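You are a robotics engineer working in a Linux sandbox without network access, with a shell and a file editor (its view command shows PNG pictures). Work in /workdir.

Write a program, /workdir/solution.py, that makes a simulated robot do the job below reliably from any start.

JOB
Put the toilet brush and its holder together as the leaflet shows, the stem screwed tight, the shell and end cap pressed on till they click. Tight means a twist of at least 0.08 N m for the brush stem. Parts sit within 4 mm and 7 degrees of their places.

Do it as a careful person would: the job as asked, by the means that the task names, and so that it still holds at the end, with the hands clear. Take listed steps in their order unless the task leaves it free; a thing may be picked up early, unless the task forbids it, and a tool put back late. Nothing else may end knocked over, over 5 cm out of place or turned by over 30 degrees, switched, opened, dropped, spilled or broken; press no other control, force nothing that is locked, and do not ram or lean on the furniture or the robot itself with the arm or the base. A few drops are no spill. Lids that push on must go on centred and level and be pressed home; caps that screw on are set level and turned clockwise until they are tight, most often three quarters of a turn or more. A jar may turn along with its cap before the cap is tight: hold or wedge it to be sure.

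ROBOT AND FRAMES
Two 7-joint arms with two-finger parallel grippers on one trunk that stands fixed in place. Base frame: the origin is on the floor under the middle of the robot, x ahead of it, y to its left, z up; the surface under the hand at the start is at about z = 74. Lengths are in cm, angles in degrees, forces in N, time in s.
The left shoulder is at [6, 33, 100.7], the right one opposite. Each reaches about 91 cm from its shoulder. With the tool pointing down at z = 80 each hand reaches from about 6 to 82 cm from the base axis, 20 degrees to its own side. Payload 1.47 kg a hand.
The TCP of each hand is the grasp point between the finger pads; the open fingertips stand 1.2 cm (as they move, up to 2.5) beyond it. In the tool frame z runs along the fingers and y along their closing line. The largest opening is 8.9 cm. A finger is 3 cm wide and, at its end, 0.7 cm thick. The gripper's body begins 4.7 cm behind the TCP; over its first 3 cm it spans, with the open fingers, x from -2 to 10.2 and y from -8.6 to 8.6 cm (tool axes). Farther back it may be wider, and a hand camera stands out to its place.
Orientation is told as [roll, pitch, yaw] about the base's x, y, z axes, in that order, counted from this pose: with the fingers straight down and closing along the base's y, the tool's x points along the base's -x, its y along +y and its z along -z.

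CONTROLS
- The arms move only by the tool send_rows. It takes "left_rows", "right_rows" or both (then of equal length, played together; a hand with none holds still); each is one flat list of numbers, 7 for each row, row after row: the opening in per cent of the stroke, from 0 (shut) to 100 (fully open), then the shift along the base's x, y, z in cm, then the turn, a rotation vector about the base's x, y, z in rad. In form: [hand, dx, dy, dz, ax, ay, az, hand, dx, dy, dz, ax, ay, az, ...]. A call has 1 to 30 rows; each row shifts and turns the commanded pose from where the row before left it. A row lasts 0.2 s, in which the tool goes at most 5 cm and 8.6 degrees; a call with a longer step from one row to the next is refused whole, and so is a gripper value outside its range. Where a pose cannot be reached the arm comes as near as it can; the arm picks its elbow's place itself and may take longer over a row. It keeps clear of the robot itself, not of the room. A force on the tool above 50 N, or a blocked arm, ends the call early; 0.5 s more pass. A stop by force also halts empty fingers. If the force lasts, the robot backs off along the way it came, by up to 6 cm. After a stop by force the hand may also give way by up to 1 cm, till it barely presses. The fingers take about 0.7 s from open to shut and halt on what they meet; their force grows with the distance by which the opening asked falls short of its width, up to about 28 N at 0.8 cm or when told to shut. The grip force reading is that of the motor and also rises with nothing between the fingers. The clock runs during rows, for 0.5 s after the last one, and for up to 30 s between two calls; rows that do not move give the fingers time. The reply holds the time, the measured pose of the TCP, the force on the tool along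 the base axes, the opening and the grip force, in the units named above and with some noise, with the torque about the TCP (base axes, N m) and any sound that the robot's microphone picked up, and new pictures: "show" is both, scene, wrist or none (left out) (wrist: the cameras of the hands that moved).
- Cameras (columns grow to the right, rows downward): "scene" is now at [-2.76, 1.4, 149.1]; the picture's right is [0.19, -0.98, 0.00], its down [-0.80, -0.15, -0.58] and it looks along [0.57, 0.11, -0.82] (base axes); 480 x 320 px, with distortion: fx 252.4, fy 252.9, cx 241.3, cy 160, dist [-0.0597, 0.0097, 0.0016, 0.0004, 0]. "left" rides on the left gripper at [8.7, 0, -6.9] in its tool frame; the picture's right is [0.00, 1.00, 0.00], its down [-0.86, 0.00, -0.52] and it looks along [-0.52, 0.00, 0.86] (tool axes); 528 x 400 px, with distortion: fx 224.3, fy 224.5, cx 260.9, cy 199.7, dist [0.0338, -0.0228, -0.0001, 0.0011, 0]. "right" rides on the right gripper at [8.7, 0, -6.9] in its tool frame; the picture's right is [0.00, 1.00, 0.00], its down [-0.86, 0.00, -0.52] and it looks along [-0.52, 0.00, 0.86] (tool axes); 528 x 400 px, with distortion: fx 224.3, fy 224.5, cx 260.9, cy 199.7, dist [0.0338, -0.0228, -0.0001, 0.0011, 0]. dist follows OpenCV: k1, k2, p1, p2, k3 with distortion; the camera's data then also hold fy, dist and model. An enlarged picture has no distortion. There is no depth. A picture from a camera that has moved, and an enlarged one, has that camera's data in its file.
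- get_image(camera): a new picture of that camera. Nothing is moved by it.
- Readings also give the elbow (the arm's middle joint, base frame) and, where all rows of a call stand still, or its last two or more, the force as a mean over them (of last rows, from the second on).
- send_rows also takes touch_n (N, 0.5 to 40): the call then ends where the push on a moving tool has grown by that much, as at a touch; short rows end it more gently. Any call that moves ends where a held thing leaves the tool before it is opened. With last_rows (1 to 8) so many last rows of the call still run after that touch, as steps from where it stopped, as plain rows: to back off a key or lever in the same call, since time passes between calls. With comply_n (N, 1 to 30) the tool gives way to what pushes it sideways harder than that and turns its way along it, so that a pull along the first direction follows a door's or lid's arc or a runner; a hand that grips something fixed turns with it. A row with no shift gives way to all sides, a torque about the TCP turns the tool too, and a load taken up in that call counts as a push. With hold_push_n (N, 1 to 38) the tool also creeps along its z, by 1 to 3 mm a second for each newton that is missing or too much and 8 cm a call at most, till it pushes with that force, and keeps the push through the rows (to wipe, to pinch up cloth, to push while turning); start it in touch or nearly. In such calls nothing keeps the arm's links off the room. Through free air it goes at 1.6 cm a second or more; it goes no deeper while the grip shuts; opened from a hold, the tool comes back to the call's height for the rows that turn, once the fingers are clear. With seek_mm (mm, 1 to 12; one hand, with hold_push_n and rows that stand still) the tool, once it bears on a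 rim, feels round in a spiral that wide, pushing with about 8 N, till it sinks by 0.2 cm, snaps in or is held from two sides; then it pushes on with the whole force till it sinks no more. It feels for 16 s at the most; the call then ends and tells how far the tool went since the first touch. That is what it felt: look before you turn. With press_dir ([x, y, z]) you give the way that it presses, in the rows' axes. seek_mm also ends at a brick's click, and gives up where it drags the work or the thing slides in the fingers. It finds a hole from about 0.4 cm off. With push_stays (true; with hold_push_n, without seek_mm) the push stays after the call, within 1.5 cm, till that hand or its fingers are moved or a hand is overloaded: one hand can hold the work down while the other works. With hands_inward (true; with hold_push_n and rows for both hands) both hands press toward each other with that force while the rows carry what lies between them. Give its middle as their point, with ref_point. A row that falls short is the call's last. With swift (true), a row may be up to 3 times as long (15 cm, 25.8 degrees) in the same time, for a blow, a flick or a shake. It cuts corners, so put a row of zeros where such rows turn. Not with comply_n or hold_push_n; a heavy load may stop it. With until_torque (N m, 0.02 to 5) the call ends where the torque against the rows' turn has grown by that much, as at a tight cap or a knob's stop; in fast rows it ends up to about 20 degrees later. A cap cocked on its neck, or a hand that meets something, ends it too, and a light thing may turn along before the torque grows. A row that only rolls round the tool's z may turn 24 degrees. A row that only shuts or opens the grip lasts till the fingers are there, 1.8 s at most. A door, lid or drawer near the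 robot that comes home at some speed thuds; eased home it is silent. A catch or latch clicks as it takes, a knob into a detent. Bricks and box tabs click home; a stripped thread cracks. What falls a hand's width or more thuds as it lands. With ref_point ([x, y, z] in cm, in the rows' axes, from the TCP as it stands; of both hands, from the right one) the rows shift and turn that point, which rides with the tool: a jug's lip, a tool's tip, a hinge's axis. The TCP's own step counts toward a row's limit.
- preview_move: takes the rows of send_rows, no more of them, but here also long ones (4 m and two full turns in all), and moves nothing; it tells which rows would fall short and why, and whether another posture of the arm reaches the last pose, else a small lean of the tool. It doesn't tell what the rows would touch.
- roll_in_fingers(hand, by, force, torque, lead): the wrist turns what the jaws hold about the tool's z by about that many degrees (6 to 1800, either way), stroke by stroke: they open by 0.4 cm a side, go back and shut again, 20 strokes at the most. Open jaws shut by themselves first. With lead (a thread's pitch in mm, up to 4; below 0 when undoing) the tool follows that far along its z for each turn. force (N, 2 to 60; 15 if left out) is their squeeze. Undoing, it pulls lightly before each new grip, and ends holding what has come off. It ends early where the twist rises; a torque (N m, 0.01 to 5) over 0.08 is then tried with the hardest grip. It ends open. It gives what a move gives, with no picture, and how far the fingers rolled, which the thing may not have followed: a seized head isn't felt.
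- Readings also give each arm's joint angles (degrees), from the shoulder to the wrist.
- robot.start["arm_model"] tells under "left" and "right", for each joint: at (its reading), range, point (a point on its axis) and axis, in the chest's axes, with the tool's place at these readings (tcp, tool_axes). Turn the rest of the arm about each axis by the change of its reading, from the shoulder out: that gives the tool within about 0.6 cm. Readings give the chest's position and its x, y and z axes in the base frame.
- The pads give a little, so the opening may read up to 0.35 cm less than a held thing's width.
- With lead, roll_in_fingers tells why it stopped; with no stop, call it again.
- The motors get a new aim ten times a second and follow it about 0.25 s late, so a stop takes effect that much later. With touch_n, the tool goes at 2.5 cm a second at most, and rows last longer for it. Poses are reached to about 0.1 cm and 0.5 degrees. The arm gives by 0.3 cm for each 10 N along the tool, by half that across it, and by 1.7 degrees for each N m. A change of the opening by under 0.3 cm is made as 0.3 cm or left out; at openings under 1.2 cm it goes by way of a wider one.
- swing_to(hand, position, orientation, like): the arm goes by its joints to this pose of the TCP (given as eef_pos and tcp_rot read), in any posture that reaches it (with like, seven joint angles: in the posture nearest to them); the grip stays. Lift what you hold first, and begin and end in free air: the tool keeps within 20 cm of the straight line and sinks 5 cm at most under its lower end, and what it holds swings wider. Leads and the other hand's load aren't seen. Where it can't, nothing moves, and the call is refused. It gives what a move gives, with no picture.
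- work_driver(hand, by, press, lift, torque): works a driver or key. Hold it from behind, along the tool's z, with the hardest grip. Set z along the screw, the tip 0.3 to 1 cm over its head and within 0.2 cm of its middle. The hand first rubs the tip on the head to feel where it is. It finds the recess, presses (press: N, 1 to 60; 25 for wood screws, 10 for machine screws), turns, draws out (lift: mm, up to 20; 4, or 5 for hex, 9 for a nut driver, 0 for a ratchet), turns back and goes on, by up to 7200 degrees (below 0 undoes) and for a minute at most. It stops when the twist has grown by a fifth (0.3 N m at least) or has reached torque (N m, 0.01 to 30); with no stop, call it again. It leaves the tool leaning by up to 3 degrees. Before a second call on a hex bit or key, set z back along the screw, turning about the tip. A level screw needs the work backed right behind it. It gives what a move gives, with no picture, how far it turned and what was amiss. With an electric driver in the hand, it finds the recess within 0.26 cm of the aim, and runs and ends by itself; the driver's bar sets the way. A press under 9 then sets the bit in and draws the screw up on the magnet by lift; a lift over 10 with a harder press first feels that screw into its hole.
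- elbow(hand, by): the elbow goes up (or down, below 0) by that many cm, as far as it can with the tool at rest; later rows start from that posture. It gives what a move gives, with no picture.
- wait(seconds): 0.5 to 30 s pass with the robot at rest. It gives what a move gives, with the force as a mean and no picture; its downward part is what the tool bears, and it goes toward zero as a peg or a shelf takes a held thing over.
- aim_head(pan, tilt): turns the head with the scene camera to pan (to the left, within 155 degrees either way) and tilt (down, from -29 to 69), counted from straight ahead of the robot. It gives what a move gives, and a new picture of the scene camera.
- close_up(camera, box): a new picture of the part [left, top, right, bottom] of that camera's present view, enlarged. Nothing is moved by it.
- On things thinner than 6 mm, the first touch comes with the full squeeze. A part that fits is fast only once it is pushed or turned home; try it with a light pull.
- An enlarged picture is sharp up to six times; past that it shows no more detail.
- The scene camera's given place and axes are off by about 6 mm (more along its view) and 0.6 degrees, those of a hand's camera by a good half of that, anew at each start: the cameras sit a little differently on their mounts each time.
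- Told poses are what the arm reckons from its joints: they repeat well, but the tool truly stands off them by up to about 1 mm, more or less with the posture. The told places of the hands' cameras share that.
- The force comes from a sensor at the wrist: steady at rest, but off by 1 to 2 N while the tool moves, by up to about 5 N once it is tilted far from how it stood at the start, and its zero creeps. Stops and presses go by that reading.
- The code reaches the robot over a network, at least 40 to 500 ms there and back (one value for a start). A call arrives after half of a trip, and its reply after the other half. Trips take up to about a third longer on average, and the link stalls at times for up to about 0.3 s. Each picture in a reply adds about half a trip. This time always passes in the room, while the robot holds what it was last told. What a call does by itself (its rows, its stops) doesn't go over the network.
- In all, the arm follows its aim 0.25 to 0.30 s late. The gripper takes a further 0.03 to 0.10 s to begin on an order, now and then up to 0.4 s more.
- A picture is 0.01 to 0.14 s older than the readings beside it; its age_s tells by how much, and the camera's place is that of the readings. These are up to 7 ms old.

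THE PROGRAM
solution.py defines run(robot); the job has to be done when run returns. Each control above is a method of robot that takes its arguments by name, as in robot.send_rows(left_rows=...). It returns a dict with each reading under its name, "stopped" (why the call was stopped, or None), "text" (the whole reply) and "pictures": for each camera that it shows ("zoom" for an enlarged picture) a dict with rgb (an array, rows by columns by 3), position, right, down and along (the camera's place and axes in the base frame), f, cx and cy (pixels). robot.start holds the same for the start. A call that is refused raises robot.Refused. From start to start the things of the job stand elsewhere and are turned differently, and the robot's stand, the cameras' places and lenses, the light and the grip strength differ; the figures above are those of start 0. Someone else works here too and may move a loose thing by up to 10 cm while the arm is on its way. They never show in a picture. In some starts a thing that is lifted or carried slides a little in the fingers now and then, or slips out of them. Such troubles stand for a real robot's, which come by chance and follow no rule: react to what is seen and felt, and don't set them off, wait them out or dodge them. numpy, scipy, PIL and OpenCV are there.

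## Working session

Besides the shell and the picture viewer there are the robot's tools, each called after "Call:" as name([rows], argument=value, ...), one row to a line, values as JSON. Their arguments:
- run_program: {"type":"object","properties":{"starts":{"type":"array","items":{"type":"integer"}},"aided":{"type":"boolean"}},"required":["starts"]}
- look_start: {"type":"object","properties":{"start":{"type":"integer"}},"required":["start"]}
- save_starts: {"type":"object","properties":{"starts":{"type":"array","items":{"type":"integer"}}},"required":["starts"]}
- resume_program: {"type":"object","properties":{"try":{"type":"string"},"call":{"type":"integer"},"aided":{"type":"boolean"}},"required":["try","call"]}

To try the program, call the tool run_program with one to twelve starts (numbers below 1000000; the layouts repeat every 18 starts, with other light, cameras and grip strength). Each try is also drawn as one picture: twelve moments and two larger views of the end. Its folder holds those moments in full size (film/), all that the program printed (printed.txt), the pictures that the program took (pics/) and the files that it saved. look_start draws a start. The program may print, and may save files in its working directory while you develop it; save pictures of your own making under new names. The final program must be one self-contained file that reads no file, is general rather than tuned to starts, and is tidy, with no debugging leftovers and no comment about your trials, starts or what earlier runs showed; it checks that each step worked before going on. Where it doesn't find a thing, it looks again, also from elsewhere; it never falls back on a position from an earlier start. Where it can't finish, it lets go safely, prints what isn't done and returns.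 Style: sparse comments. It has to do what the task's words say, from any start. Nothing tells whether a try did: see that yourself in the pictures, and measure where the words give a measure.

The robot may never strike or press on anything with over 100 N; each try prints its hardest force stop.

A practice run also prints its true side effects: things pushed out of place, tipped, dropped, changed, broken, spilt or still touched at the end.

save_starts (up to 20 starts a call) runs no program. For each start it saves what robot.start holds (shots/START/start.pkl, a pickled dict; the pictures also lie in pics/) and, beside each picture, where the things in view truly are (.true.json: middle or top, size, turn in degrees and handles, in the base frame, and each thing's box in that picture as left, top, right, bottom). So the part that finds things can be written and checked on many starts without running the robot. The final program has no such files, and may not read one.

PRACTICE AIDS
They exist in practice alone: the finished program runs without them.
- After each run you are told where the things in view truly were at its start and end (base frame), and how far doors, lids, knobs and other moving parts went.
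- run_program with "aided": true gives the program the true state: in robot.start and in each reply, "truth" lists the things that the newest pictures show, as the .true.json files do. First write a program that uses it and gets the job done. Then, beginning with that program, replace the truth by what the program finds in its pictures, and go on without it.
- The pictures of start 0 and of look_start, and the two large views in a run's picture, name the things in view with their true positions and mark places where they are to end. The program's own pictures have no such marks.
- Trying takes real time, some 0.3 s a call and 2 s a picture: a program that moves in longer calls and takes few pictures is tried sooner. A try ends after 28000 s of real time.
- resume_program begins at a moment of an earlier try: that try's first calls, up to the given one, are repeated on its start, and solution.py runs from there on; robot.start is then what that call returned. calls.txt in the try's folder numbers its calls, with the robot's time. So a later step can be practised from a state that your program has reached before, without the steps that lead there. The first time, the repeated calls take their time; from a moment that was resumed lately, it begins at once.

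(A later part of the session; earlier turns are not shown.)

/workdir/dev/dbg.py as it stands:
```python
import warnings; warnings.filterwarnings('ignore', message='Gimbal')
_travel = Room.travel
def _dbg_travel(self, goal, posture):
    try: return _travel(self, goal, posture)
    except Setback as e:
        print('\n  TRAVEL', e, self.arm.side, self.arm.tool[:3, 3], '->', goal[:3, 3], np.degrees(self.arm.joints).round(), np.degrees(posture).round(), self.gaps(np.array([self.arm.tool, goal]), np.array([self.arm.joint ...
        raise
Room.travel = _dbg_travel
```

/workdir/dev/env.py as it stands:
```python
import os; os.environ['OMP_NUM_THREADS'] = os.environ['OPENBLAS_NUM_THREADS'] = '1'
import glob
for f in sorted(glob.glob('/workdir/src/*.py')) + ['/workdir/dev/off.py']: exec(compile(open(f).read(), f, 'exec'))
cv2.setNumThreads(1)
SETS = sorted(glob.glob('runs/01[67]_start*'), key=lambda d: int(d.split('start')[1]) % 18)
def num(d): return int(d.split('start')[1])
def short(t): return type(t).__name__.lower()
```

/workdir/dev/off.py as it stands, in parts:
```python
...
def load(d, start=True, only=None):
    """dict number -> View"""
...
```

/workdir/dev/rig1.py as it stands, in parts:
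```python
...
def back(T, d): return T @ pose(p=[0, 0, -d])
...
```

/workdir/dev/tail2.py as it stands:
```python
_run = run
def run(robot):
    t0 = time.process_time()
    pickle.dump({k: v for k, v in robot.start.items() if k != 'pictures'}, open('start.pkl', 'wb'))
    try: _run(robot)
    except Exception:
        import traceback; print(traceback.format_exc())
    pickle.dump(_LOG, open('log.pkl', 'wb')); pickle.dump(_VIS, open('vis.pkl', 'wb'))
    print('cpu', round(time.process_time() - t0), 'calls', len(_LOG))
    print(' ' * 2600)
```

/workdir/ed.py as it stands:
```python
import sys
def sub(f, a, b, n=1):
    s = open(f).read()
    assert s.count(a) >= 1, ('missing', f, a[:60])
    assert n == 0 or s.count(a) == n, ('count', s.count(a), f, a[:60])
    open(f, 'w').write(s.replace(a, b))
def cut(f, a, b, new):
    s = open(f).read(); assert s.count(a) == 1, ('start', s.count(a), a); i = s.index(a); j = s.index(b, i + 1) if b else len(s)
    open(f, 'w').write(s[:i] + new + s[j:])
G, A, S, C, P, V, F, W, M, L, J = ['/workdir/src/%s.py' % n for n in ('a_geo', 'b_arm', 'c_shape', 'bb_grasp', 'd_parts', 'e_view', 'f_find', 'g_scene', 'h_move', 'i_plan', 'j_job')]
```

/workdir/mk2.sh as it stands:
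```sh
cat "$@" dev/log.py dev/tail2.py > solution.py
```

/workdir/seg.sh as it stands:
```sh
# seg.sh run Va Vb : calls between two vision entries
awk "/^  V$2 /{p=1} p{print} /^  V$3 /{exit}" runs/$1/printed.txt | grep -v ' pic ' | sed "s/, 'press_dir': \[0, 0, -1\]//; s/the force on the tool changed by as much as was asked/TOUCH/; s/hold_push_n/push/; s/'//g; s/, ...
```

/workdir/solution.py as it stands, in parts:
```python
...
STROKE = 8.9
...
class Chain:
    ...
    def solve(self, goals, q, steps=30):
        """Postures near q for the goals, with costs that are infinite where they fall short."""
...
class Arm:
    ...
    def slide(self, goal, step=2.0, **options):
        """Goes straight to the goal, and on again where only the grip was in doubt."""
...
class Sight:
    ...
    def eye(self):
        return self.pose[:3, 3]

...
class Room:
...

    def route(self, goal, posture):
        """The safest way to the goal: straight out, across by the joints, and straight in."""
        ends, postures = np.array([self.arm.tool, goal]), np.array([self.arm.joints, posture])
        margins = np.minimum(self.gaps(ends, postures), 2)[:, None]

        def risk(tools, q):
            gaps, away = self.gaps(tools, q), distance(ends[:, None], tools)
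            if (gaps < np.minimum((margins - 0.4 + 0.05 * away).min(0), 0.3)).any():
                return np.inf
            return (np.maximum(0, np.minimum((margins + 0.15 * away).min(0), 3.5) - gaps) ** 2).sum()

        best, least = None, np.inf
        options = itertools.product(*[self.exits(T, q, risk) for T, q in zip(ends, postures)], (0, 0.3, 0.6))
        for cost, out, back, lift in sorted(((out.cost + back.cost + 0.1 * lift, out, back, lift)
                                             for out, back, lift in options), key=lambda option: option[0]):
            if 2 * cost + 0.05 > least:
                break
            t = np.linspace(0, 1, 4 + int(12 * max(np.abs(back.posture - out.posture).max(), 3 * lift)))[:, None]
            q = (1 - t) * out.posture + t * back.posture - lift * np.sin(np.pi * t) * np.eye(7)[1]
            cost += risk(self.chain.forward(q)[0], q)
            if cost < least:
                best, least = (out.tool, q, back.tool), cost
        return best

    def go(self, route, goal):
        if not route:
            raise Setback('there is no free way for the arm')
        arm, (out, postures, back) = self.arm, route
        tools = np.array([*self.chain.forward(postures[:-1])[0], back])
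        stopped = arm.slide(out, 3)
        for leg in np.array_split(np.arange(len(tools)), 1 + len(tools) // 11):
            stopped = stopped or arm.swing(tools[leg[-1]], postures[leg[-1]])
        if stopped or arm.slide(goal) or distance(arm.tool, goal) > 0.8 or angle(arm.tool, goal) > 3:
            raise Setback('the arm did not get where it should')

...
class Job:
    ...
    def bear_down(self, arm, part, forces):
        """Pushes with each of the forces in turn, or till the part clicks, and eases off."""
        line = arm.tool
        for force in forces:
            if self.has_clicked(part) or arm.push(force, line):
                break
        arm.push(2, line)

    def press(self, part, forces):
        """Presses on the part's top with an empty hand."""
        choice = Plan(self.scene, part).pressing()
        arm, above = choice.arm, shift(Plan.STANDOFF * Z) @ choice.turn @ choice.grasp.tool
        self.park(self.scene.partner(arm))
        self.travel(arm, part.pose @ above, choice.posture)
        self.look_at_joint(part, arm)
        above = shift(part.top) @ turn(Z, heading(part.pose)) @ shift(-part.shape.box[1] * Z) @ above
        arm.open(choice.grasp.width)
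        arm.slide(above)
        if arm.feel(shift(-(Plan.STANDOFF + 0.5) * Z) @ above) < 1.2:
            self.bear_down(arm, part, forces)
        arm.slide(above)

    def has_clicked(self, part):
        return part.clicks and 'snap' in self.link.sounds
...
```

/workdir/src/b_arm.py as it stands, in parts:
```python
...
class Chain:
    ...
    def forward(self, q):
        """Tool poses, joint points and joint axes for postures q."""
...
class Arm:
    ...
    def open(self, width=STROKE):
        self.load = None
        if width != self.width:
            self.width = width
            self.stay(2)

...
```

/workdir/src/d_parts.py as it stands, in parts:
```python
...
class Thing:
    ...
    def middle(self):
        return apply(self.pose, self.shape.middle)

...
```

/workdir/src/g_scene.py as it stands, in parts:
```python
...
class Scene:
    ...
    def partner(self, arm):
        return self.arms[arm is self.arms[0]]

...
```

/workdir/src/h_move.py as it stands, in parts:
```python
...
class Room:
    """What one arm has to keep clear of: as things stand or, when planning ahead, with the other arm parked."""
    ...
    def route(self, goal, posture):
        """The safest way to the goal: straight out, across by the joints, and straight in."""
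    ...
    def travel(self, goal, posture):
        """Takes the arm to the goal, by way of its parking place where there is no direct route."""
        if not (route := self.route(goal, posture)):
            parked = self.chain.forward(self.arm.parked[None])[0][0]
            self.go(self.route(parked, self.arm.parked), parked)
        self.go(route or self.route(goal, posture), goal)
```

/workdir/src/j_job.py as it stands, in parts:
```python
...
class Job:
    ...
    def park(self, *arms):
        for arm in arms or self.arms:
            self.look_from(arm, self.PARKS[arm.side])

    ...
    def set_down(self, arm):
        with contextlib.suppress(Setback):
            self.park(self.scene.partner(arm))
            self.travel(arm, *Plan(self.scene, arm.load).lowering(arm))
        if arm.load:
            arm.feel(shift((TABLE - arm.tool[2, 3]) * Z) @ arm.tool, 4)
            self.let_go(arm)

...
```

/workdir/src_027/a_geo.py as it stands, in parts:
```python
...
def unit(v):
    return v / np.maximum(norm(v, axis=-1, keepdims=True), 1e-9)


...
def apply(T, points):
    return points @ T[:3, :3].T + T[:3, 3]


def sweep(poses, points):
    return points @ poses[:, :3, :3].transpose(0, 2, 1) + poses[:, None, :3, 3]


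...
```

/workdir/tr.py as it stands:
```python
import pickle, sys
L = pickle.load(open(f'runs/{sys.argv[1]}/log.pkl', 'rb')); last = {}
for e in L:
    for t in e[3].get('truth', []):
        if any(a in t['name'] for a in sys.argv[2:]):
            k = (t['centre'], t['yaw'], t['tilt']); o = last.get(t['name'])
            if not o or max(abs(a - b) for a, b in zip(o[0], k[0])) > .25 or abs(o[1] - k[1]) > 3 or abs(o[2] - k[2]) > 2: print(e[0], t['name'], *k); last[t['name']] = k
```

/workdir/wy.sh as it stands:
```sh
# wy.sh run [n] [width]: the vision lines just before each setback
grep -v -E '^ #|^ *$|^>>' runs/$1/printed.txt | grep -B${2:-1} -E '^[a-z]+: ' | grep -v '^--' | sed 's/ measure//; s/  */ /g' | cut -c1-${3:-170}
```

```bash
cd /workdir && for r in 190 187; do awk '/>> insert.*grip/{f=1} f{print} /^grip:/{if(f)exit}' runs/037_start$r/printed.txt | grep -v " pic " | sed "s/[][(),']//g; s/press_dir: 0 0 -1//; s/the force on the tool//" | cut -c1-190 | head -32; echo; done
```

```text
>> insert right grip
  V52 measure lrs grip  52.48   8.88 113.11 l0 e1.18/1.24 err-0.1 -0.1  0.  ; stem 52.32  8.86 98.27 l0 e1.12/1.18 err-0.1 -0.1 -0. 
 #323 t513 send6 R  51.99 8.69 114.8 0.1 20.2 -129.8 F -0.1 -0.1 -0.1 op 2.32 
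 #324 t514 send27 R {touch_n: 5} 52.02 8.64 113.84 0.1 20.2 -129.8 F 0.2 -0.3 0.7 op 2.32 stopped in row 5 right hand:  changed by as much as was asked; the commanded pose now lies on the ro
 #325 t516 send25 R {touch_n: 5} 52.03 8.65 113.83 0.1 20.2 -129.8 F 0.4 -0.4 0.6 op 2.32 stopped in row 3 right hand:  changed by as much as was asked; the commanded pose now lies on the ro
 #326 t522 send27 R  52.15 8.76 106.6 0.5 21.4 -129.7 F 0.0 -1.2 18.5 op 2.32 
 #327 t524 send6 R {hold_push_n: 17.6 } 52.16 8.73 106.6 0.5 21.4 -129.7 F 0.1 -0.7 17.3 op 2.32 
 #328 t526 send6 R {hold_push_n: 22 } 52.19 8.8 106.16 0.5 21.4 -129.7 F -0.5 -0.9 19.2 op 2.32 
 #329 t528 send6 R {hold_push_n: 2 } 52.08 8.68 106.18 0.6 20.5 -129.6 F 1.0 0.2 2.7 op 2.32 
 #330 t529 send2 R  52.02 8.65 105.95 0.2 19.9 -129.8 F 0.1 -0.4 0.2 op 4.32 
 #331 t531 send7 R  50.88 7.36 110.65 0.2 19.9 -129.8 F 0.3 -0.3 0.1 op 4.32 
 #332 t533 swin R  52.39 -11.73 111.67 -12.9 8.9 177.7 F 0.3 0.0 0.0 op 4.32 
 #333 t534 swin R  45.96 -28.02 112.0 -13.3 -10.5 121.9 F 0.1 -0.8 0.5 op 4.32 
 #334 t536 swin R  37.22 -35.7 111.23 0.2 -24.1 71.8 F 0.2 -0.3 0.2 op 4.32 
 #335 t537 send2 R  37.29 -35.75 111.23 -0.1 -23.6 72.1 F 0.2 -0.4 0.1 op 4.32 
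 #336 t538 send2 R  37.29 -35.75 111.23 -0.1 -23.6 72.1 F 0.1 -0.2 0.1 op 8.88 
  V53 measure lrs grip  52.31   8.99 102.78 l1 e0.98/1.01 err-0.1 -0.1 -0.  ; stem 52.34  8.97 98.23 l0 e0.81/0.88 err-0.1 -0.1 -0.1
>> press grip 
 #340 t542 swin L  50.95 40.22 114.62 4.7 -9.9 -135.1 F 0.1 0.2 1.2 op 8.88 
 #341 t544 swin L  52.0 9.03 116.55 -0.8 1.1 158.7 F 0.1 0.1 -0.4 op 8.88 
 #342 t546 send2 L  51.93 8.81 116.59 -0.8 1.1 158.7 F 0.4 0.2 -0.3 op 8.88 
  V54 measure lrs grip  52.31   8.86 102.74 l1 e1.08/1.11 err-0.1 -0.2 -0.1 ; stem 52.33  8.85 98.21 l0 e0.98/1.05 err-0.1 -0.2 -0.1
 #346 t549 send2 L  51.93 8.82 116.58 -0.8 1.0 158.7 F 0.4 0.2 -0.4 op 1.49 
 #347 t550 send2 L  52.21 8.81 116.48 0.1 0.2 164.9 F 0.2 0.4 0.2 op 1.49 
 #348 t555 send21 L {touch_n: 6} 52.29 8.82 109.5 0.0 0.6 164.8 F 0.2 0.1 0.7 op 1.49 stopped in row 21 left hand:  changed by as much as was asked; the commanded pose now lies on the rows l
 #349 t556 send4 L {touch_n: 6} 52.27 8.78 109.5 -0.1 0.5 164.8 F 0.2 0.7 0.2 op 1.49 stopped in row 4 left hand:  changed by as much as was asked; the commanded pose now lies on the rows li
 #350 t559 send6 L {hold_push_n: 30 } 52.49 8.78 108.66 0.0 1.9 165.1 F 0.1 2.2 23.6 op 1.08 
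 #351 t561 send6 L {hold_push_n: 30 } 52.33 8.75 108.18 0.0 0.7 164.6 F 0.3 2.0 24.5 op 1.19 
 #352 t563 send6 L {hold_push_n: 2 } 52.06 8.83 108.05 -0.3 -1.1 164.6 F 0.4 0.0 2.3 op 1.19 
 #353 t565 send9 L  52.16 8.8 116.4 0.0 0.0 165.1 F 0.4 -0.3 -2.0 op 1.19 
 #354 t567 swin L  53.31 31.46 115.2 3.4 -7.0 -150.5 F 1.4 -0.2 -0.2 op 1.4 heard: thud | stopped left hand: the held thing left the tool; the commanded pose is now the measured one
 #355 t568 swin L  50.92 40.06 114.66 4.1 -11.0 -132.2 F 0.4 0.2 0.5 op 1.4 

>> insert left grip
  V56 measure lrs grip  51.4   16.98 113.17 l0 e1.11/1.17 err-0.  -0.1  0.1 ; stem 51.18 17.2  98.25 l0 e1.22/1.29 err 0.1 -0.2 -0. 
 #357 t556 send6 L  51.06 17.32 114.95 0.1 -0.5 141.0 F -0.3 0.0 -0.3 op 2.4 
  V57 measure lrs grip  51.18  17.13 111.43 l0 e1.14/1.20 err 0.1 -0.2  0.  ; stem 51.21 17.18 98.25 l0 e1.26/1.33 err 0.1 -0.2 -0. 
 #361 t558 send2 L  51.01 17.41 114.88 -0.3 -0.2 141.0 F -0.4 -0.1 -0.4 op 2.4 
 #362 t560 send27 L {touch_n: 5} 51.03 17.41 113.94 -0.4 0.1 141.0 F -0.6 0.0 0.1 op 2.4 stopped in row 5 left hand:  changed by as much as was asked; the commanded pose now lies on the rows
 #363 t561 send25 L {touch_n: 5} 51.05 17.39 113.93 -0.4 0.1 141.0 F -0.5 0.1 0.1 op 2.4 stopped in row 3 left hand:  changed by as much as was asked; the commanded pose now lies on the rows
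 #364 t567 send27 L  51.21 17.34 106.45 -0.5 1.1 140.9 F -1.5 0.2 20.3 op 2.4 
 #365 t569 send6 L {hold_push_n: 17.6 } 51.18 17.36 106.45 -0.5 1.2 140.9 F -0.9 -0.1 17.4 op 2.4 
 #366 t571 send6 L {hold_push_n: 22 } 51.24 17.29 106.23 -0.7 0.9 140.9 F -1.7 0.3 20.3 op 2.4 
 #367 t573 send6 L {hold_push_n: 2 } 51.07 17.43 106.26 -0.4 0.2 140.8 F 0.6 0.3 2.2 op 2.4 
 #368 t574 send2 L  51.06 17.43 106.13 0.0 -0.1 140.8 F -0.3 0.0 -0.2 op 4.39 
 #369 t576 send7 L  51.04 17.45 111.15 0.0 -0.1 140.8 F -0.3 0.1 -0.2 op 4.39 
 #370 t578 swin L  48.39 41.67 111.52 7.3 -8.6 -147.4 F -0.2 0.2 -0.8 op 4.39 
 #371 t580 swin L  33.95 60.15 113.05 0.1 -23.9 -67.9 F 0.0 0.2 -0.8 op 4.39 
 #372 t581 send2 L  34.16 60.25 113.04 0.1 -23.8 -68.0 F -0.1 0.3 -0.7 op 4.39 
 #373 t583 send2 L  34.15 60.25 113.04 0.1 -23.8 -68.0 F 0.0 0.3 -0.7 op 8.88 
  V58 measure lrs grip  51.33  17.14 102.81 l1 e1.08/1.11 err 0.1 -0.2  0.1 ; stem 51.29 17.16 98.28 l0 e0.80/0.87 err 0.1 -0.1 -0. 
>> press grip 
 #377 t586 swin L  48.26 42.86 114.4 5.6 -10.3 -133.7 F -0.2 0.2 -0.9 op 8.88 
 #378 t588 swin L  51.07 17.24 116.54 -0.2 0.7 161.5 F -0.3 -0.2 -0.3 op 8.88 
 #379 t590 send2 L  51.24 17.09 116.57 -0.2 0.7 161.6 F -0.7 0.1 -0.1 op 8.88 
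  V59 measure lrs grip  51.33  17.13 102.81 l1 e1.10/1.13 err 0.1 -0.2  0.1 ; stem 51.31 17.15 98.27 l0 e0.96/1.02 err 0.1 -0.2 -0. 
 #383 t593 send2 L  51.25 17.09 116.59 -0.2 0.7 161.6 F -0.6 0.1 -0.2 op 1.48 
 #384 t594 send2 L  51.26 17.08 116.59 -0.3 0.0 161.1 F -0.5 0.0 -0.1 op 1.48 
 #385 t599 send21 L {touch_n: 6} 51.27 17.09 109.48 0.2 0.3 161.1 F -0.5 0.3 5.6 op 1.48 
 #386 t602 send6 L {hold_push_n: 30 } 51.34 17.09 108.41 0.0 1.1 161.2 F -0.6 0.7 20.8 op 1.6 
 #387 t604 send6 L {hold_push_n: 30 } 51.37 16.94 107.95 0.5 0.9 161.0 F -1.9 0.6 29.6 op 1.56 
 #388 t606 send6 L {hold_push_n: 2 } 51.09 17.21 108.04 0.1 -1.4 161.0 F 0.0 0.2 2.4 op 1.2 
 #389 t608 send9 L  51.25 17.11 116.39 -0.1 -0.3 161.0 F -0.3 0.1 -2.0 op 1.2 
 #390 t610 swin L  49.92 38.6 114.83 5.1 -7.6 -147.3 F -0.8 3.4 -0.5 op 1.4 heard: thud | stopped left hand: the held thing left the tool; the commanded pose is now the measured one
 #391 t611 swin L  48.19 42.8 114.34 5.5 -10.4 -134.2 F -0.2 0.2 -0.9 op 1.4 
```

```bash
cd /workdir && awk '/>> take.*shell/{f=1} f{print} /^shell:/{if(f)exit}' runs/037_start196/printed.txt | grep -v " pic " | sed "s/[][(),']//g; s/press_dir: 0 0 -1//; s/the force on the tool//" | cut -c1-170 | head -32; python3 tr.py 037_start196 shell | head
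```

```text
>> take shell 
 #57 t76 send2 L  34.06 60.11 113.11 -0.2 -24.1 -68.0 F -0.2 0.2 -0.2 op 3.59 
 #58 t77 swin L  36.31 82.9 111.45 1.0 22.7 -90.4 F -0.1 -0.1 0.1 op 3.59 
 #59 t79 swin L  51.32 91.15 116.74 -51.1 43.4 -172.1 F 0.1 0.2 0.1 op 3.59 
 #60 t81 swin L  66.62 75.01 107.69 -67.7 7.5 116.0 F -0.4 0.2 -0.1 op 3.59 
 #61 t82 swin L  56.39 54.02 91.47 -45.2 2.9 48.9 F 0.0 0.3 0.4 op 3.59 
 #62 t84 send7 L  56.31 53.99 85.42 -45.1 3.0 48.9 F -0.2 0.3 0.2 op 3.59 
  V14 measure lrs shell 62.4  48.04 77.23 l95 e1.08/1.11 err-0.1  0.  -0.1
  flip shell  0.75 -0.66 -0.08 0.257
 #66 t86 send2 L  56.34 53.91 85.34 -45.5 3.3 48.9 F -0.4 0.3 0.0 op 3.59 
 #67 t90 send18 L {touch_n: 6} 59.2 51.02 81.16 -45.4 3.1 49.2 F -0.3 0.2 -0.1 op 3.59 
 #68 t93 send12 L  63.83 47.39 85.99 -45.0 2.8 49.2 F -0.4 0.3 -0.6 op 3.59 
 #69 t94 send2 L  63.8 47.46 85.98 -44.9 2.8 49.2 F -0.2 0.3 0.0 op 0.37 
<< take left c0.5 seatsFalse 0.   2.75 0.   -0.  0.  1.
 #70 t96 send7 L  63.8 47.49 89.99 -44.9 2.8 49.2 F -0.1 0.1 -1.1 op 0.37 
>> hand_over left 
 #71 t99 swin L  75.67 49.85 102.97 -64.4 11.5 87.2 F 0.2 0.1 1.2 op 0.0 heard: thud | stopped left hand: the held thing left the tool; the commanded pose is now the meas
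 #72 t100 send2 L  75.65 49.86 102.8 -64.1 11.0 87.2 F -0.1 0.4 -0.2 op 1.18 
 #73 t102 send6 L  75.66 49.87 106.78 -64.1 11.0 87.2 F 0.0 0.4 -0.1 op 1.18 
shell: it slipped out of the fingers
1 holder shell [62.5, 48.0, 77.3] 49.0 95
68 holder shell [64.8, 46.1, 79.4] 49.0 126
69 holder shell [65.3, 45.6, 79.8] 49.0 135
70 holder shell [65.2, 45.6, 83.8] 49.0 135
71 holder shell [94.7, 47.4, 79.7] -20.0 92
72 holder shell [95.6, 48.7, 76.9] 180.0 90
```

```bash
cd /workdir && cat > dev/drops.py <<'EOF'
import pickle, sys, glob, re, numpy as np
N = dict(shell='holder shell', cup='drip cup', head='brush head', guard='splash guard', stem='brush stem', grip='handle grip', cap='end cap')
for d in sorted(glob.glob('runs/0[2-9]*')):
    try: L = pickle.load(open(f'{d}/log.pkl', 'rb'))
    except Exception: continue
    n = 0; took = 0; takes = 0
    for l in open(f'{d}/printed.txt'):
        if m := re.match(r' #(\d+)', l): n = int(m[1])
        if l.startswith('<< take'): took = n; side = l.split()[2]; takes += 1
        if m := re.match(r'(\w+): it slipped', l):
            k = next(i for i in range(took, n) if L[i][3][side + '_opening'] < 0.15 or i == n - 1)
            end = [t['centre'] for e in L[n:n + 16] for t in e[3].get('truth', []) if t['name'] == N[m[1]]]
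            r0, r1, r2 = L[took - 1][3], L[k - 1][3], L[k][3]
            print(d[5:], m[1], 'take', takes, 'call+', k + 1 - took, L[k][1][:4], 't', round(r1['time_s'] - r0['time_s'], 1), round(r2['time_s'] - r0['time_s'], 1), np.round(r0[side + '_eef_pos']), np.round(r1[side + '_eef_pos']), np.round(r2[side + '_eef_pos']), '->', end[-1:] )
EOF
python3 dev/drops.py
```

```text
022_start1 guard take 4 call+ 2 swin t 1.7 3.1 [54. 34. 78.] [54. 34. 82.] [54. 30. 87.] -> [[54.3, 32.5, 75.2]]
022_start1 grip take 8 call+ 1 send t 0.0 1.5 [ 61. -10.  77.] [ 61. -10.  77.] [ 61. -10.  81.] -> [[65.4, -9.9, 75.1]]
024_start0 stem take 8 call+ 3 swin t 4.3 6.2 [ 55. -20.  84.] [ 47. -18.  92.] [ 43. -10.  93.] -> [[38.0, -4.7, 75.7]]
024_start3 shell take 1 call+ 25 swin t 42.5 45.3 [21. 37. 86.] [ 58.   8. 108.] [ 60.  21. 118.] -> [[54.5, 38.5, 79.7]]
026_start16 cup take 3 call+ 2 swin t 1.6 3.6 [52. 44. 86.] [52. 44. 89.] [54. 35. 94.] -> [[52.9, 24.0, 76.7]]
027_start17 cup take 2 call+ 3 swin t 3.9 5.4 [47. 45. 86.] [53. 29. 97.] [ 52.  14. 102.] -> [[60.6, 25.8, 76.7]]
037_start187 guard take 4 call+ 2 swin t 2.1 4.0 [35. 42. 79.] [35. 42. 83.] [45. 35. 90.] -> [[45.5, 35.2, 75.2]]
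037_start196 shell take 1 call+ 2 swin t 2.0 4.9 [64. 47. 86.] [64. 47. 90.] [ 76.  50. 103.] -> [[95.6, 48.7, 76.9]]
```

```bash
cd /workdir && cat > /tmp/e.py <<'EOF'
from ed import *
sub(J, """            self.bear_down(arm, part, forces)
        arm.slide(above)
""", """            self.bear_down(arm, part, forces)
        arm.open(min(choice.grasp.width + 2, STROKE))
        arm.slide(above)
""")
EOF
PYTHONPATH=. python3 /tmp/e.py; cat src/*.py > solution.py; cat dev/t9.py | cut -c1-220
```

```text
exec(open('dev/env.py').read()); exec(open('dev/fake.py').read()); exec(open('dev/dbg.py').read())
lays = [int(a) for a in sys.argv[1:]]
for d in SETS:
    L = num(d) % 18
    if L not in lays: continue
    job = fake_job(d); sc = job.scene
    poses, sc.clutter = pickle.load(open(f'dev/scene{L}.pkl', 'rb'))
    for n, t in sc.things.items(): t.pose = poses[n]
    sc.inspect = lambda part, arm=None: True
    sc.look = lambda *a, **k: []
    sc.review = lambda p: None
    sc.measure = lambda *a, **k: []
    def sh(part): part.pose = sc.seat(part); return True
    sc.search_holder = sh
    shut = Arm.shut_on
    def shut_on(self, part, grasp):
        job.link.solid = grasp.width; shut(self, part, grasp)
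        z = (part.pose @ grasp.tool)[:3, 2]
        print(f'[{self.side[0].upper()} {type(grasp).__name__[0]} c{grasp.cost:.1f} s{int(grasp.seats)} dip{np.degrees(np.arccos(-z[2])):.0f} rel{np.degrees(np.arccos(-grasp.tool[2, 2])):.0f} z{self.tool[2, 3]:.0f}]', en
    Arm.shut_on = shut_on
    def push(self, force, line, **o): job.link.sounds += 'snap'
    Arm.push = push
    act = Arm.act
    def act2(self, control, **kw):
        if control == 'roll_in_fingers': return 'torque asked'
        job.link.solid = self.grasp.width if self.load else job.link.solid if self.width == 0 else 0
        return act(self, control, **kw)
    Arm.act = act2
    print('layout', L)
    for name in job.ORDER:
        t0 = time.process_time(); job.link.n.clear(); part = sc.things[name]; print('  ', name, end=' ')
        try:
            job.link.sounds = ''; job.attempt(part)
        except Setback as e:
            import traceback
            print('FAIL', e, [f.name for f in traceback.extract_tb(e.__traceback__)][1:], end=' ')
            for a in job.arms: a.load = None
            part.pose = UPRIGHT; part.pose = sc.seat(part)
        part.freedom = MOUNTED; sc.mounted.append(part)
        print(f'{time.process_time() - t0:.0f}s rows', sum(n for n in job.link.n if n != 'swing'), 'swings', job.link.n.count('swing'), flush=True)
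    Arm.shut_on = shut; Arm.act = act
```

```bash
cd /workdir && cat > dev/t23.py <<'EOF'
src = open('dev/t9.py').read().split('\n', 1); exec(src[0])
_go = Room.go
def go(self, route, goal):
    if route and self.arm.load:
        q = route[1]; legs = [l[-1] for l in np.array_split(np.arange(len(q)), 1 + len(q) // LEG)]; pts = [q[0], *q[legs]]
        fine = np.concatenate([np.linspace(a, b, 8) for a, b in zip(pts, pts[1:])])
        p = sweep(self.chain.forward(fine)[0] @ self.arm.hold, self.arm.load.shape.middle[None])[:, 0]
        a, b = self.arm.load.middle, apply(goal @ self.arm.hold, self.arm.load.shape.middle)
        u = unit((b - a)[:2]); side = np.abs((p - a)[:, :2] @ [u[1], -u[0]]).max()
        sys.stderr.write(f'{L} {self.arm.load.name} side {side:.0f} x {p[:, 0].min():.0f}..{p[:, 0].max():.0f} ({a[0]:.0f},{b[0]:.0f}) z {p[:, 2].max():.0f} ({a[2]:.0f},{b[2]:.0f}) legs {len(legs)}\n')
    _go(self, route, goal)
Room.go = go
LEG = int(sys.argv.pop(1))
exec(src[1])
EOF
cat > dev/bulge.sh <<'EOF'
(python dev/t23.py $1 0 1 2 3 4 5 6 7 2> /tmp/a.txt >/tmp/a1.txt & python dev/t23.py $1 8 9 10 12 13 14 15 2> /tmp/b.txt >/tmp/b1.txt; wait); cat /tmp/a.txt /tmp/b.txt | awk '$4 > 7 || ($9 > 104 && $2 ~ /shell|cup/)' ; cat /tmp/a.txt /tmp/b.txt | wc -l; grep FAIL /tmp/a1.txt /tmp/b1.txt
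EOF
bash dev/bulge.sh 11
```

```text
0 stem side 9 x 41..55 (55,44) z 93 (87,88) legs 3
1 shell side 22 x 21..42 (42,44) z 103 (85,96) legs 4
1 grip side 8 x 48..64 (65,48) z 119 (79,113) legs 3
3 cap side 9 x 31..51 (31,48) z 116 (80,110) legs 3
4 shell side 16 x 31..76 (76,44) z 105 (84,88) legs 4
4 shell side 18 x 44..70 (44,55) z 103 (88,83) legs 3
4 stem side 8 x 40..56 (58,44) z 89 (87,88) legs 5
8 shell side 8 x 36..69 (69,36) z 121 (84,96) legs 3
8 grip side 8 x 27..48 (27,48) z 119 (83,113) legs 2
9 shell side 8 x 41..59 (58,41) z 93 (85,84) legs 3
9 guard side 9 x 26..44 (26,41) z 101 (80,95) legs 2
9 cap side 9 x 33..48 (33,41) z 128 (79,110) legs 3
10 cap side 15 x 52..73 (64,52) z 114 (79,110) legs 3
12 head side 11 x 41..58 (41,49) z 108 (79,96) legs 3
13 shell side 9 x 44..60 (58,44) z 96 (85,96) legs 3
13 shell side 2 x 44..51 (44,49) z 106 (96,84) legs 3
15 grip side 8 x 38..56 (38,54) z 119 (83,113) legs 2
121
```

```bash
cd /workdir && cat > /tmp/e.py <<'EOF'
from ed import *
sub(M, """    def route(self, goal, posture):""", """    def crossing(self, out, back, lift):
        \"\"\"Postures between two exits, with the shoulder lifted on the way; if it can be, a load is not swung wide.\"\"\"
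        t = np.linspace(0, 1, 4 + int(12 * max(np.abs(back.posture - out.posture).max(), 3 * lift)))[:, None]
        q = (1 - t) * out.posture + t * back.posture - lift * np.sin(np.pi * t) * np.eye(7)[1]
        if self.arm.load:
            tools = self.chain.forward(q)[0]
            track = sweep(tools @ self.arm.hold, self.arm.load.shape.middle[None])[:, 0, :2 if lift else 3]
            tools[:, :track.shape[1], 3] += (1 - t) * track[0] + t * track[-1] - track
            straight, strain = self.chain.solve(tools, q, 4)
            if np.isfinite(strain).all() and np.abs(np.diff(straight, axis=0)).max() < 0.16:
                return straight
        return q

    def route(self, goal, posture):""")
sub(M, """            t = np.linspace(0, 1, 4 + int(12 * max(np.abs(back.posture - out.posture).max(), 3 * lift)))[:, None]
            q = (1 - t) * out.posture + t * back.posture - lift * np.sin(np.pi * t) * np.eye(7)[1]
            cost += risk""", """            q = self.crossing(out, back, lift)
            cost += risk""")
sub(M, "1 + len(tools) // 11):", "1 + len(tools) // (6 if arm.load else 11)):")
EOF
PYTHONPATH=. python3 /tmp/e.py; cat src/*.py > solution.py; bash dev/bulge.sh 6
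```

```text
1 shell side 0 x 44..48 (44,48) z 108 (96,84) legs 6
1 grip side 8 x 48..64 (65,48) z 119 (79,113) legs 5
2 cap side 8 x 53..61 (53,54) z 122 (79,110) legs 4
4 shell side 16 x 31..76 (76,44) z 105 (84,88) legs 7
4 shell side 17 x 44..70 (44,55) z 105 (88,83) legs 6
8 shell side 13 x 36..69 (69,36) z 102 (84,96) legs 6
13 shell side 2 x 44..51 (44,49) z 106 (96,84) legs 4
15 grip side 8 x 38..56 (38,54) z 119 (83,113) legs 3
121
```

```bash
cd /workdir && for r in 188 191; do python3 tr.py 037_start$r guard | tail -4; grep -E "roll" runs/037_start$r/printed.txt | sed "s/[][(),']//g; s/{[^}]*}//" | cut -c1-150; done; bash wy.sh 037_start189 2; grep -B8 "^cup:" runs/037_start195/printed.txt | grep -v " pic " | sed "s/[][(),']//g; s/{[^}]*}//" | cut -c1-150; python3 tr.py 037_start195 cup | head -4;  python3 tr.py 037_start189 shell | head -12
```

```text
229 splash guard [48.2, 23.0, 87.0] 54.0 0
272 splash guard [48.1, 23.1, 87.7] 81.0 0
311 splash guard [48.1, 23.1, 87.9] 57.0 1
312 splash guard [48.2, 23.1, 87.1] 57.0 1
 #268 t369 roll L  48.14 22.98 106.42 0.0 0.0 44.6 F -0.7 -1.0 0.6 op 1.89 fingers rolled: 480.0 | strokes: 4
 #272 t404 roll L  48.14 23.0 106.28 0.4 -0.5 104.5 F -0.6 -1.0 0.6 op 1.89 fingers rolled: 480.0 | strokes: 4
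 #343 t478 roll L  48.04 23.29 106.15 -0.1 0.0 99.6 F -0.7 -0.9 0.5 op 1.89 fingers rolled: 112.0 | strokes: 3 | stopped: the twist at the wrist rose 
206 splash guard [49.5, 17.7, 87.0] 19.0 0
285 splash guard [49.8, 17.9, 87.4] 11.0 7
324 splash guard [49.8, 17.7, 87.6] 20.0 1
325 splash guard [49.8, 17.8, 87.2] 20.0 1
 #285 t416 roll L  49.5 17.74 106.34 -1.2 0.1 43.9 F 0.3 0.2 0.3 op 1.89 fingers rolled: 480.0 | strokes: 4
 #356 t526 roll L  49.71 17.71 106.1 0.3 -0.4 40.0 F 0.3 0.4 0.4 op 1.89 fingers rolled: 480.0 | strokes: 4
 #360 t550 roll L  49.75 17.73 106.09 -0.2 -0.4 142.7 F 0.4 0.1 0.3 op 1.89 fingers rolled: 115.0 | strokes: 3 | stopped: the twist at the wrist rose 
 V17 lrs shell [40.93 16.39 80.17] l0 e0.91/1.24 err[-0.3 -0.1 -0. ] ; foot [40.91 16.41 74.9 ] l0 e0.75/1.00 err[-0.3 -0.1 -0. ]
 V18 lrs shell [40.93 16.39 80.17] l0 e0.15/0.20 err[ 0.1 -0.1 -2.5] ; foot [40.92 16.43 74.89] l0 e0.79/0.96 err[-0.3 -0.1 -0. ]
shell: it does not show where it should
  V21 measure lrs cup 51.87 50.72 79.72 l0 e1.02/1.11 err-0.1  0.   0.1
  flip cup -0. -0.  1. 1.138
 #119 t147 send2 L  51.79 50.62 91.66 -0.1 0.3 139.0 F -0.2 0.0 0.1 op 8.01 
 #120 t151 send18 L  51.86 50.79 85.94 -0.8 -0.1 139.1 F -0.2 -0.1 4.1 op 8.03 
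 #121 t152 send2 L  52.0 51.17 87.0 -1.4 0.3 139.4 F -4.9 2.2 20.0 op 0.0 
 #122 t155 send2 L  52.05 51.22 86.92 -1.4 0.1 139.5 F -0.6 -0.1 0.4 op 7.96 
 #123 t157 send5 L  51.59 50.37 84.64 0.3 0.1 139.2 F -1.5 1.8 4.6 op 8.27 
 #124 t160 send8 L  51.85 50.52 91.38 0.4 0.1 139.0 F -0.6 -0.2 0.3 op 7.96 
cup: the fingers did not get hold of it
1 drip cup [52.0, 50.7, 79.6] -41.0 0
120 drip cup [57.7, 50.9, 79.6] -37.0 0
121 drip cup [56.8, 50.0, 80.1] -36.0 14
122 drip cup [57.7, 51.0, 79.6] -37.0 0
1 holder shell [58.1, 54.6, 77.5] -19.0 84
66 holder shell [59.1, 57.2, 79.5] -17.0 51
67 holder shell [59.3, 58.1, 79.9] -20.0 44
68 holder shell [59.3, 58.0, 83.9] -20.0 44
69 holder shell [53.9, 37.2, 85.4] -35.0 24
70 holder shell [41.2, 16.4, 88.3] -58.0 3
71 holder shell [41.1, 16.5, 82.1] -57.0 3
75 holder shell [41.2, 16.5, 81.8] -58.0 1
80 holder shell [41.2, 16.5, 80.2] -58.0 0
87 holder shell [40.9, 16.6, 82.6] -58.0 2
89 holder shell [41.0, 16.5, 80.8] -57.0 4
91 holder shell [40.8, 16.6, 82.6] -58.0 3
```

```bash
cd /workdir && sed -n '/ #79 /,/>> attempt cup/p' runs/037_start189/printed.txt | grep -v " pic " | sed "s/[][(),']//g; s/press_dir: 0 0 -1//; s/the force on the tool//" | cut -c1-150 | head -50;  python3 tr.py 037_start189 shell foot| sed -n 10,30p
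```

```text
 #79 t144 send2 L  43.77 17.46 88.31 0.3 -3.0 121.0 F -0.3 -0.4 -1.5 op 0.37 
 #80 t146 send9 L {touch_n: 5} 43.85 17.46 86.78 0.3 -3.1 120.7 F -0.2 -0.3 -0.2 op 0.37 stopped in row 9 left hand:  changed by as much as was asked;
 #81 t148 send2 L  43.85 17.46 86.78 0.3 -3.1 120.7 F 0.1 -0.3 -0.2 op 2.28 
 #82 t150 send7 L  43.98 17.26 91.79 0.3 -3.1 120.7 F -0.1 -0.2 -0.2 op 2.28 
>> press shell 
 #83 t152 swin L  40.93 16.41 87.64 0.0 0.1 121.5 F 0.1 0.2 -0.4 op 2.28 
  V17 measure lrs shell 40.93 16.39 80.17 l0 e0.91/1.24 err-0.3 -0.1 -0.  ; foot 40.91 16.41 74.9  l0 e0.75/1.00 err-0.3 -0.1 -0. 
 #87 t161 send2 L  40.93 16.44 87.65 0.0 0.0 121.5 F 0.0 0.4 -0.4 op 9.15 
 #88 t162 send2 L  40.93 16.44 87.65 0.0 0.0 121.5 F 0.1 0.1 -0.2 op 9.15 
 #89 t165 send21 L {touch_n: 6} 40.99 16.3 85.7 -0.2 0.2 121.5 F 0.3 0.0 0.1 op 9.15 stopped in row 7 left hand:  changed by as much as was asked; the
 #90 t167 send17 L {touch_n: 6} 40.99 16.32 85.66 0.0 0.2 121.5 F 1.1 -0.4 1.2 op 9.25 stopped in row 3 left hand:  changed by as much as was asked; t
 #91 t168 send4 L  40.82 16.47 87.66 -0.1 -0.4 121.4 F 0.0 0.2 0.0 op 9.15 
>> press shell 
 #92 t170 swin L  40.96 16.42 87.69 -0.1 0.2 121.5 F 0.3 0.2 -0.2 op 9.15 
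 #93 t172 send2 L  40.83 16.36 87.73 -0.4 0.2 121.4 F -0.4 -0.1 -0.3 op 9.15 
  V18 measure lrs shell 40.93 16.39 80.17 l0 e0.15/0.20 err 0.1 -0.1 -2.5 ; foot 40.92 16.43 74.89 l0 e0.79/0.96 err-0.3 -0.1 -0. 
shell: it does not show where it should
>> attempt shell
 #97 t176 swin L  46.66 32.17 95.29 6.0 -4.0 -177.9 F -0.3 0.1 -2.0 op 9.15 
 #98 t178 swin L  43.94 48.18 103.88 7.3 -13.5 -121.8 F -0.2 1.2 -1.2 op 8.84 heard: thud
 #99 t180 swin L  34.26 59.87 113.15 -0.1 -23.5 -67.9 F -0.4 1.3 -1.5 op 8.84 
 #100 t183 send2 L  34.12 60.05 113.18 0.4 -24.1 -68.1 F -0.7 1.6 -1.2 op 8.84 
  V19 measure lrs foot 41.1  16.4  75.01 l0 e0.71/0.74 err-0.1 -0.1  0.1
  V20 measure lrs cup 39.61 50.74 79.66 l0 e0.96/0.99 err 0.1 -0.2  0.1 ; guard 25.83 54.27 76.11 l10 e0.79/0.83 err 0.1 -0.1  0.2 ; grip  57.24 -21.0
  V21 measure lrs shell 40.93 16.39 80.17 l0 e0.07/0.07 err 2.5 -9.2  1.3
  V22 search lrslrslrs shell 38.38 25.51 79.   l91 e1.02/1.03 err-0.  -0.1  0.1
  V23 measure lrs shell 38.35 25.47 79.02 l91 e0.92/0.94 err-0.  -0.1  0.1
  flip shell -0.7  -0.72 -0.   0.185
>> take shell 
 #125 t213 send2 L  34.07 60.17 113.16 0.4 -24.1 -68.1 F -0.6 1.6 -1.5 op 7.96 
 #126 t215 swin L  38.96 45.11 102.81 -7.2 -16.2 -141.5 F 0.4 0.9 -0.8 op 7.96 
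 #127 t217 swin L  38.19 31.69 95.86 -12.3 -28.3 137.2 F 0.8 -0.9 0.5 op 7.96 
 #128 t219 swin L  33.34 18.8 90.94 13.2 -44.3 36.3 F 0.2 -1.0 1.3 op 7.96 
 #129 t221 send7 L  33.3 19.0 84.85 13.1 -44.2 36.7 F 0.0 -0.9 1.2 op 7.96 
  V24 measure lr shell 38.31 25.72 79.05 l90 e1.12/1.19 err-0.1  0.1  0.2
  flip shell -0.7  -0.72 -0.   0.43
 #132 t224 send2 L  33.29 19.06 84.98 13.0 -44.2 36.7 F 0.0 -0.9 1.2 op 7.96 
 #133 t229 send18 L {touch_n: 6} 35.61 22.67 80.81 12.9 -44.6 36.9 F 0.0 -0.9 1.3 op 7.96 
 #134 t231 send2 L  35.62 22.63 80.83 12.8 -44.6 36.9 F 0.1 -1.1 1.4 op 5.81 
<< take left c1.7 seatsTrue 1.76 0.   9.28 -0.71  0.   -0.71
 #135 t233 send7 L  35.59 22.66 84.77 12.8 -44.6 37.0 F 0.2 -0.9 -0.2 op 5.81 
 #136 t236 send6 L  35.57 22.62 90.78 12.8 -44.6 37.0 F 0.1 -0.9 0.0 op 5.81 
 #137 t238 swin L  45.64 17.93 90.57 -34.9 -23.4 78.2 F -0.5 0.3 -0.6 op 5.81 
 #138 t241 send7 L  47.13 16.07 91.45 -37.8 15.9 90.0 F -0.8 0.7 -1.6 op 5.81 
 #139 t244 send8 L  40.18 17.84 93.7 0.0 45.2 121.6 F -0.4 2.6 -3.4 op 5.81 
 #140 t247 send7 L  40.21 17.98 87.71 -0.3 44.6 121.7 F -0.6 2.7 -3.1 op 5.81 
>> insert left shell
  V25 measure lrs shell 40.99 16.3  83.53 l1 e0.97/1.24 err-0.3 -0.1 -0.1 ; foot 40.94 16.34 74.83 l0 e0.92/0.99 err-0.3 -0.2 -0.1
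 #144 t252 send6 L  40.26 18.01 85.83 2.0 44.7 122.3 F -0.6 2.3 -3.5 op 5.81 
 #145 t254 send9 L {touch_n: 5} 40.29 18.08 84.29 1.4 44.9 121.8 F -1.0 2.8 -1.8 op 5.81 stopped in row 9 left hand:  changed by as much as was asked;
80 holder shell [41.2, 16.5, 80.2] -58.0 0
87 holder shell [40.9, 16.6, 82.6] -58.0 2
89 holder shell [41.0, 16.5, 80.8] -57.0 4
91 holder shell [40.8, 16.6, 82.6] -58.0 3
97 holder shell [46.1, 31.7, 90.2] 3.0 9
98 holder shell [38.2, 25.5, 79.0] -41.0 90
134 holder shell [38.3, 25.8, 78.9] -45.0 90
135 holder shell [38.2, 25.8, 82.9] -44.0 90
136 holder shell [38.2, 25.7, 88.9] -44.0 90
137 holder shell [48.6, 20.1, 88.0] 122.0 76
138 holder shell [49.8, 16.7, 87.8] 118.0 44
139 holder shell [41.2, 16.3, 89.6] 122.0 1
140 holder shell [41.3, 16.4, 83.6] 122.0 1
144 holder shell [41.2, 16.4, 81.7] 121.0 0
145 holder shell [41.2, 16.5, 80.2] 121.0 0
```

```bash
cd /workdir && cat > /tmp/e.py <<'EOF'
from ed import *
sub(J, """        self.park(self.scene.partner(arm))
        self.travel(arm, part.pose @ above, choice.posture)
""", """        self.park(self.scene.partner(arm))
        arm.open()
        self.travel(arm, part.pose @ above, choice.posture)
""")
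EOF
PYTHONPATH=. python3 /tmp/e.py; cat > dev/odd.py <<'EOF'
# moves of things other than the part in work, and sounds
import pickle, sys, glob, re, numpy as np
N = dict(shell='holder shell', cup='drip cup', head='brush head', guard='splash guard', stem='brush stem', grip='handle grip', cap='end cap')
for d in sorted(glob.glob(f'runs/{sys.argv[1]}*')):
    L = pickle.load(open(f'{d}/log.pkl', 'rb')); cur = None; work = {}; step = ''; out = []
    for l in open(f'{d}/printed.txt'):
        if m := re.match(r' #(\d+)', l): work[int(m[1])] = cur, step
        if m := re.match(r'>> (\w+)', l): step = m[1]
        if m := re.match(r'>> attempt (\w+)', l): cur = N[m[1]]
    last = {}
    for e in L:
        if e[5] and 'thud' in e[5]: out.append(f'{e[0]} thud')
        if e[6] and ('limit' in e[6] or 'block' in e[6]): out.append(f'{e[0]} STOP')
        for t in e[3].get('truth', []):
            if 'yaw' not in t: continue
            o = last.setdefault(t['name'], t); dd = np.subtract(t['centre'], o['centre']); dy = (t['yaw'] - o['yaw'] + 180) % 360 - 180
            if np.abs(dd).max() > 0.55 or abs(dy) > 7:
                last[t['name']] = t
                if t['name'] != work.get(e[0], (0,))[0]: out.append(f"{e[0]} {work[e[0]][1]}:{str(work[e[0]][0])[-5:]} moved {t['name'][-10:]} {dd.round(1)} {dy:.0f}")
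    print(d[5:], ' | '.join(out[:7]))
EOF
python3 dev/odd.py 037
```

```text
037_start187 1 :None moved  block box [9.  0.5 0. ] -10 | 2 survey:None moved  block box [-9.  -0.5  0. ] 10 | 2 survey:None moved  block box [9.  0.5 0. ] -10 | 3 survey:None moved  block box [-9.  -0.5  0. ] 10 | 3 survey:None moved  block box [9.  0.5 0. ] -10 | 4 survey:None moved  block box [-9.  -0.5  0. ] 10 | 4 survey:None moved  block box [9.  0.5 0. ] -10
037_start188 1 :None moved  block box [9.  0.5 0. ] -10 | 2 survey:None moved  block box [-9.  -0.5  0. ] 10 | 2 survey:None moved  block box [9.  0.5 0. ] -10 | 3 survey:None moved  block box [-9.  -0.5  0. ] 10 | 3 survey:None moved  block box [9.  0.5 0. ] -10 | 4 survey:None moved  block box [-9.  -0.5  0. ] 10 | 4 survey:None moved  block box [9.  0.5 0. ] -10
037_start189 1 :None moved  block box [9.  0.5 0. ] -10 | 2 survey:None moved  block box [-9.  -0.5  0. ] 10 | 2 survey:None moved  block box [9.  0.5 0. ] -10 | 3 survey:None moved  block box [-9.  -0.5  0. ] 10 | 3 survey:None moved  block box [9.  0.5 0. ] -10 | 4 survey:None moved  block box [-9.  -0.5  0. ] 10 | 4 survey:None moved  block box [9.  0.5 0. ] -10
037_start190 1 :None moved  block box [9.  0.5 0. ] -10 | 2 survey:None moved  block box [-9.  -0.5  0. ] 10 | 2 survey:None moved  block box [9.  0.5 0. ] -10 | 3 survey:None moved  block box [-9.  -0.5  0. ] 10 | 3 survey:None moved  block box [9.  0.5 0. ] -10 | 4 survey:None moved  block box [-9.  -0.5  0. ] 10 | 4 survey:None moved  block box [9.  0.5 0. ] -10
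037_start191 1 :None moved  block box [9.  0.5 0. ] -10 | 2 survey:None moved  block box [-9.  -0.5  0. ] 10 | 2 survey:None moved  block box [9.  0.5 0. ] -10 | 3 survey:None moved  block box [-9.  -0.5  0. ] 10 | 3 survey:None moved  block box [9.  0.5 0. ] -10 | 4 survey:None moved  block box [-9.  -0.5  0. ] 10 | 4 survey:None moved  block box [9.  0.5 0. ] -10
037_start193 1 :None moved  block box [9.  0.5 0. ] -10 | 2 survey:None moved  block box [-9.  -0.5  0. ] 10 | 2 survey:None moved  block box [9.  0.5 0. ] -10 | 3 survey:None moved  block box [-9.  -0.5  0. ] 10 | 3 survey:None moved  block box [9.  0.5 0. ] -10 | 4 survey:None moved  block box [-9.  -0.5  0. ] 10 | 4 survey:None moved  block box [9.  0.5 0. ] -10
037_start195 1 :None moved  block box [9.  0.5 0. ] -10 | 2 survey:None moved  block box [-9.  -0.5  0. ] 10 | 2 survey:None moved  block box [9.  0.5 0. ] -10 | 3 survey:None moved  block box [-9.  -0.5  0. ] 10 | 3 survey:None moved  block box [9.  0.5 0. ] -10 | 4 survey:None moved  block box [-9.  -0.5  0. ] 10 | 4 survey:None moved  block box [9.  0.5 0. ] -10
037_start196 1 :None moved  block box [9.  0.5 0. ] -10 | 2 survey:None moved  block box [-9.  -0.5  0. ] 10 | 2 survey:None moved  block box [9.  0.5 0. ] -10 | 3 survey:None moved  block box [-9.  -0.5  0. ] 10 | 3 survey:None moved  block box [9.  0.5 0. ] -10 | 4 survey:None moved  block box [-9.  -0.5  0. ] 10 | 4 survey:None moved  block box [9.  0.5 0. ] -10
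```

```bash
cd /workdir && sed -i "s/if 'yaw' not in t: continue/if 'yaw' not in t or not re.search('holder|brush|drip|splash|handle|end cap', t['name']): continue/" dev/odd.py && python3 dev/odd.py 037 | cut -c1-420
```

```text
037_start187 389 press: grip moved brush head [ 0.2 -0.4  8.3] 3 | 389 press: grip moved lash guard [ 0.2 -0.3  7.7] 1 | 389 press: grip moved brush stem [ 0.1 -0.2  8.3] 0 | 390 thud | 390 press: grip moved brush head [-0.7  9.  -7.6] 9 | 390 press: grip moved lash guard [ -0.5  13.  -11.8] 6 | 390 press: grip moved brush stem [  0.2  21.7 -27.7] -44
037_start188 272 screw: stem moved lash guard [-0.1  0.1  0.7] 27
037_start189 98 thud
037_start190 353 press: grip moved brush head [ 0.4 -0.2  8.3] -4 | 353 press: grip moved lash guard [ 0.3 -0.2  7.7] -2 | 353 press: grip moved brush stem [-0.1 -0.2  8.3] 0 | 354 thud | 354 press: grip moved brush head [  5.3   6.3 -15.5] -52 | 354 press: grip moved lash guard [  4.8  12.1 -17.9] 93 | 354 press: grip moved brush stem [  4.4  20.4 -30.3] 111
037_start191 285 screw: stem moved lash guard [0.3 0.2 0.4] -8
037_start193 
037_start195 
037_start196 71 thud
```

```bash
cd /workdir && bash mk2.sh src/*.py && python3 -c "import ast;ast.parse(open('solution.py').read())"
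```

```text
(no output)
```

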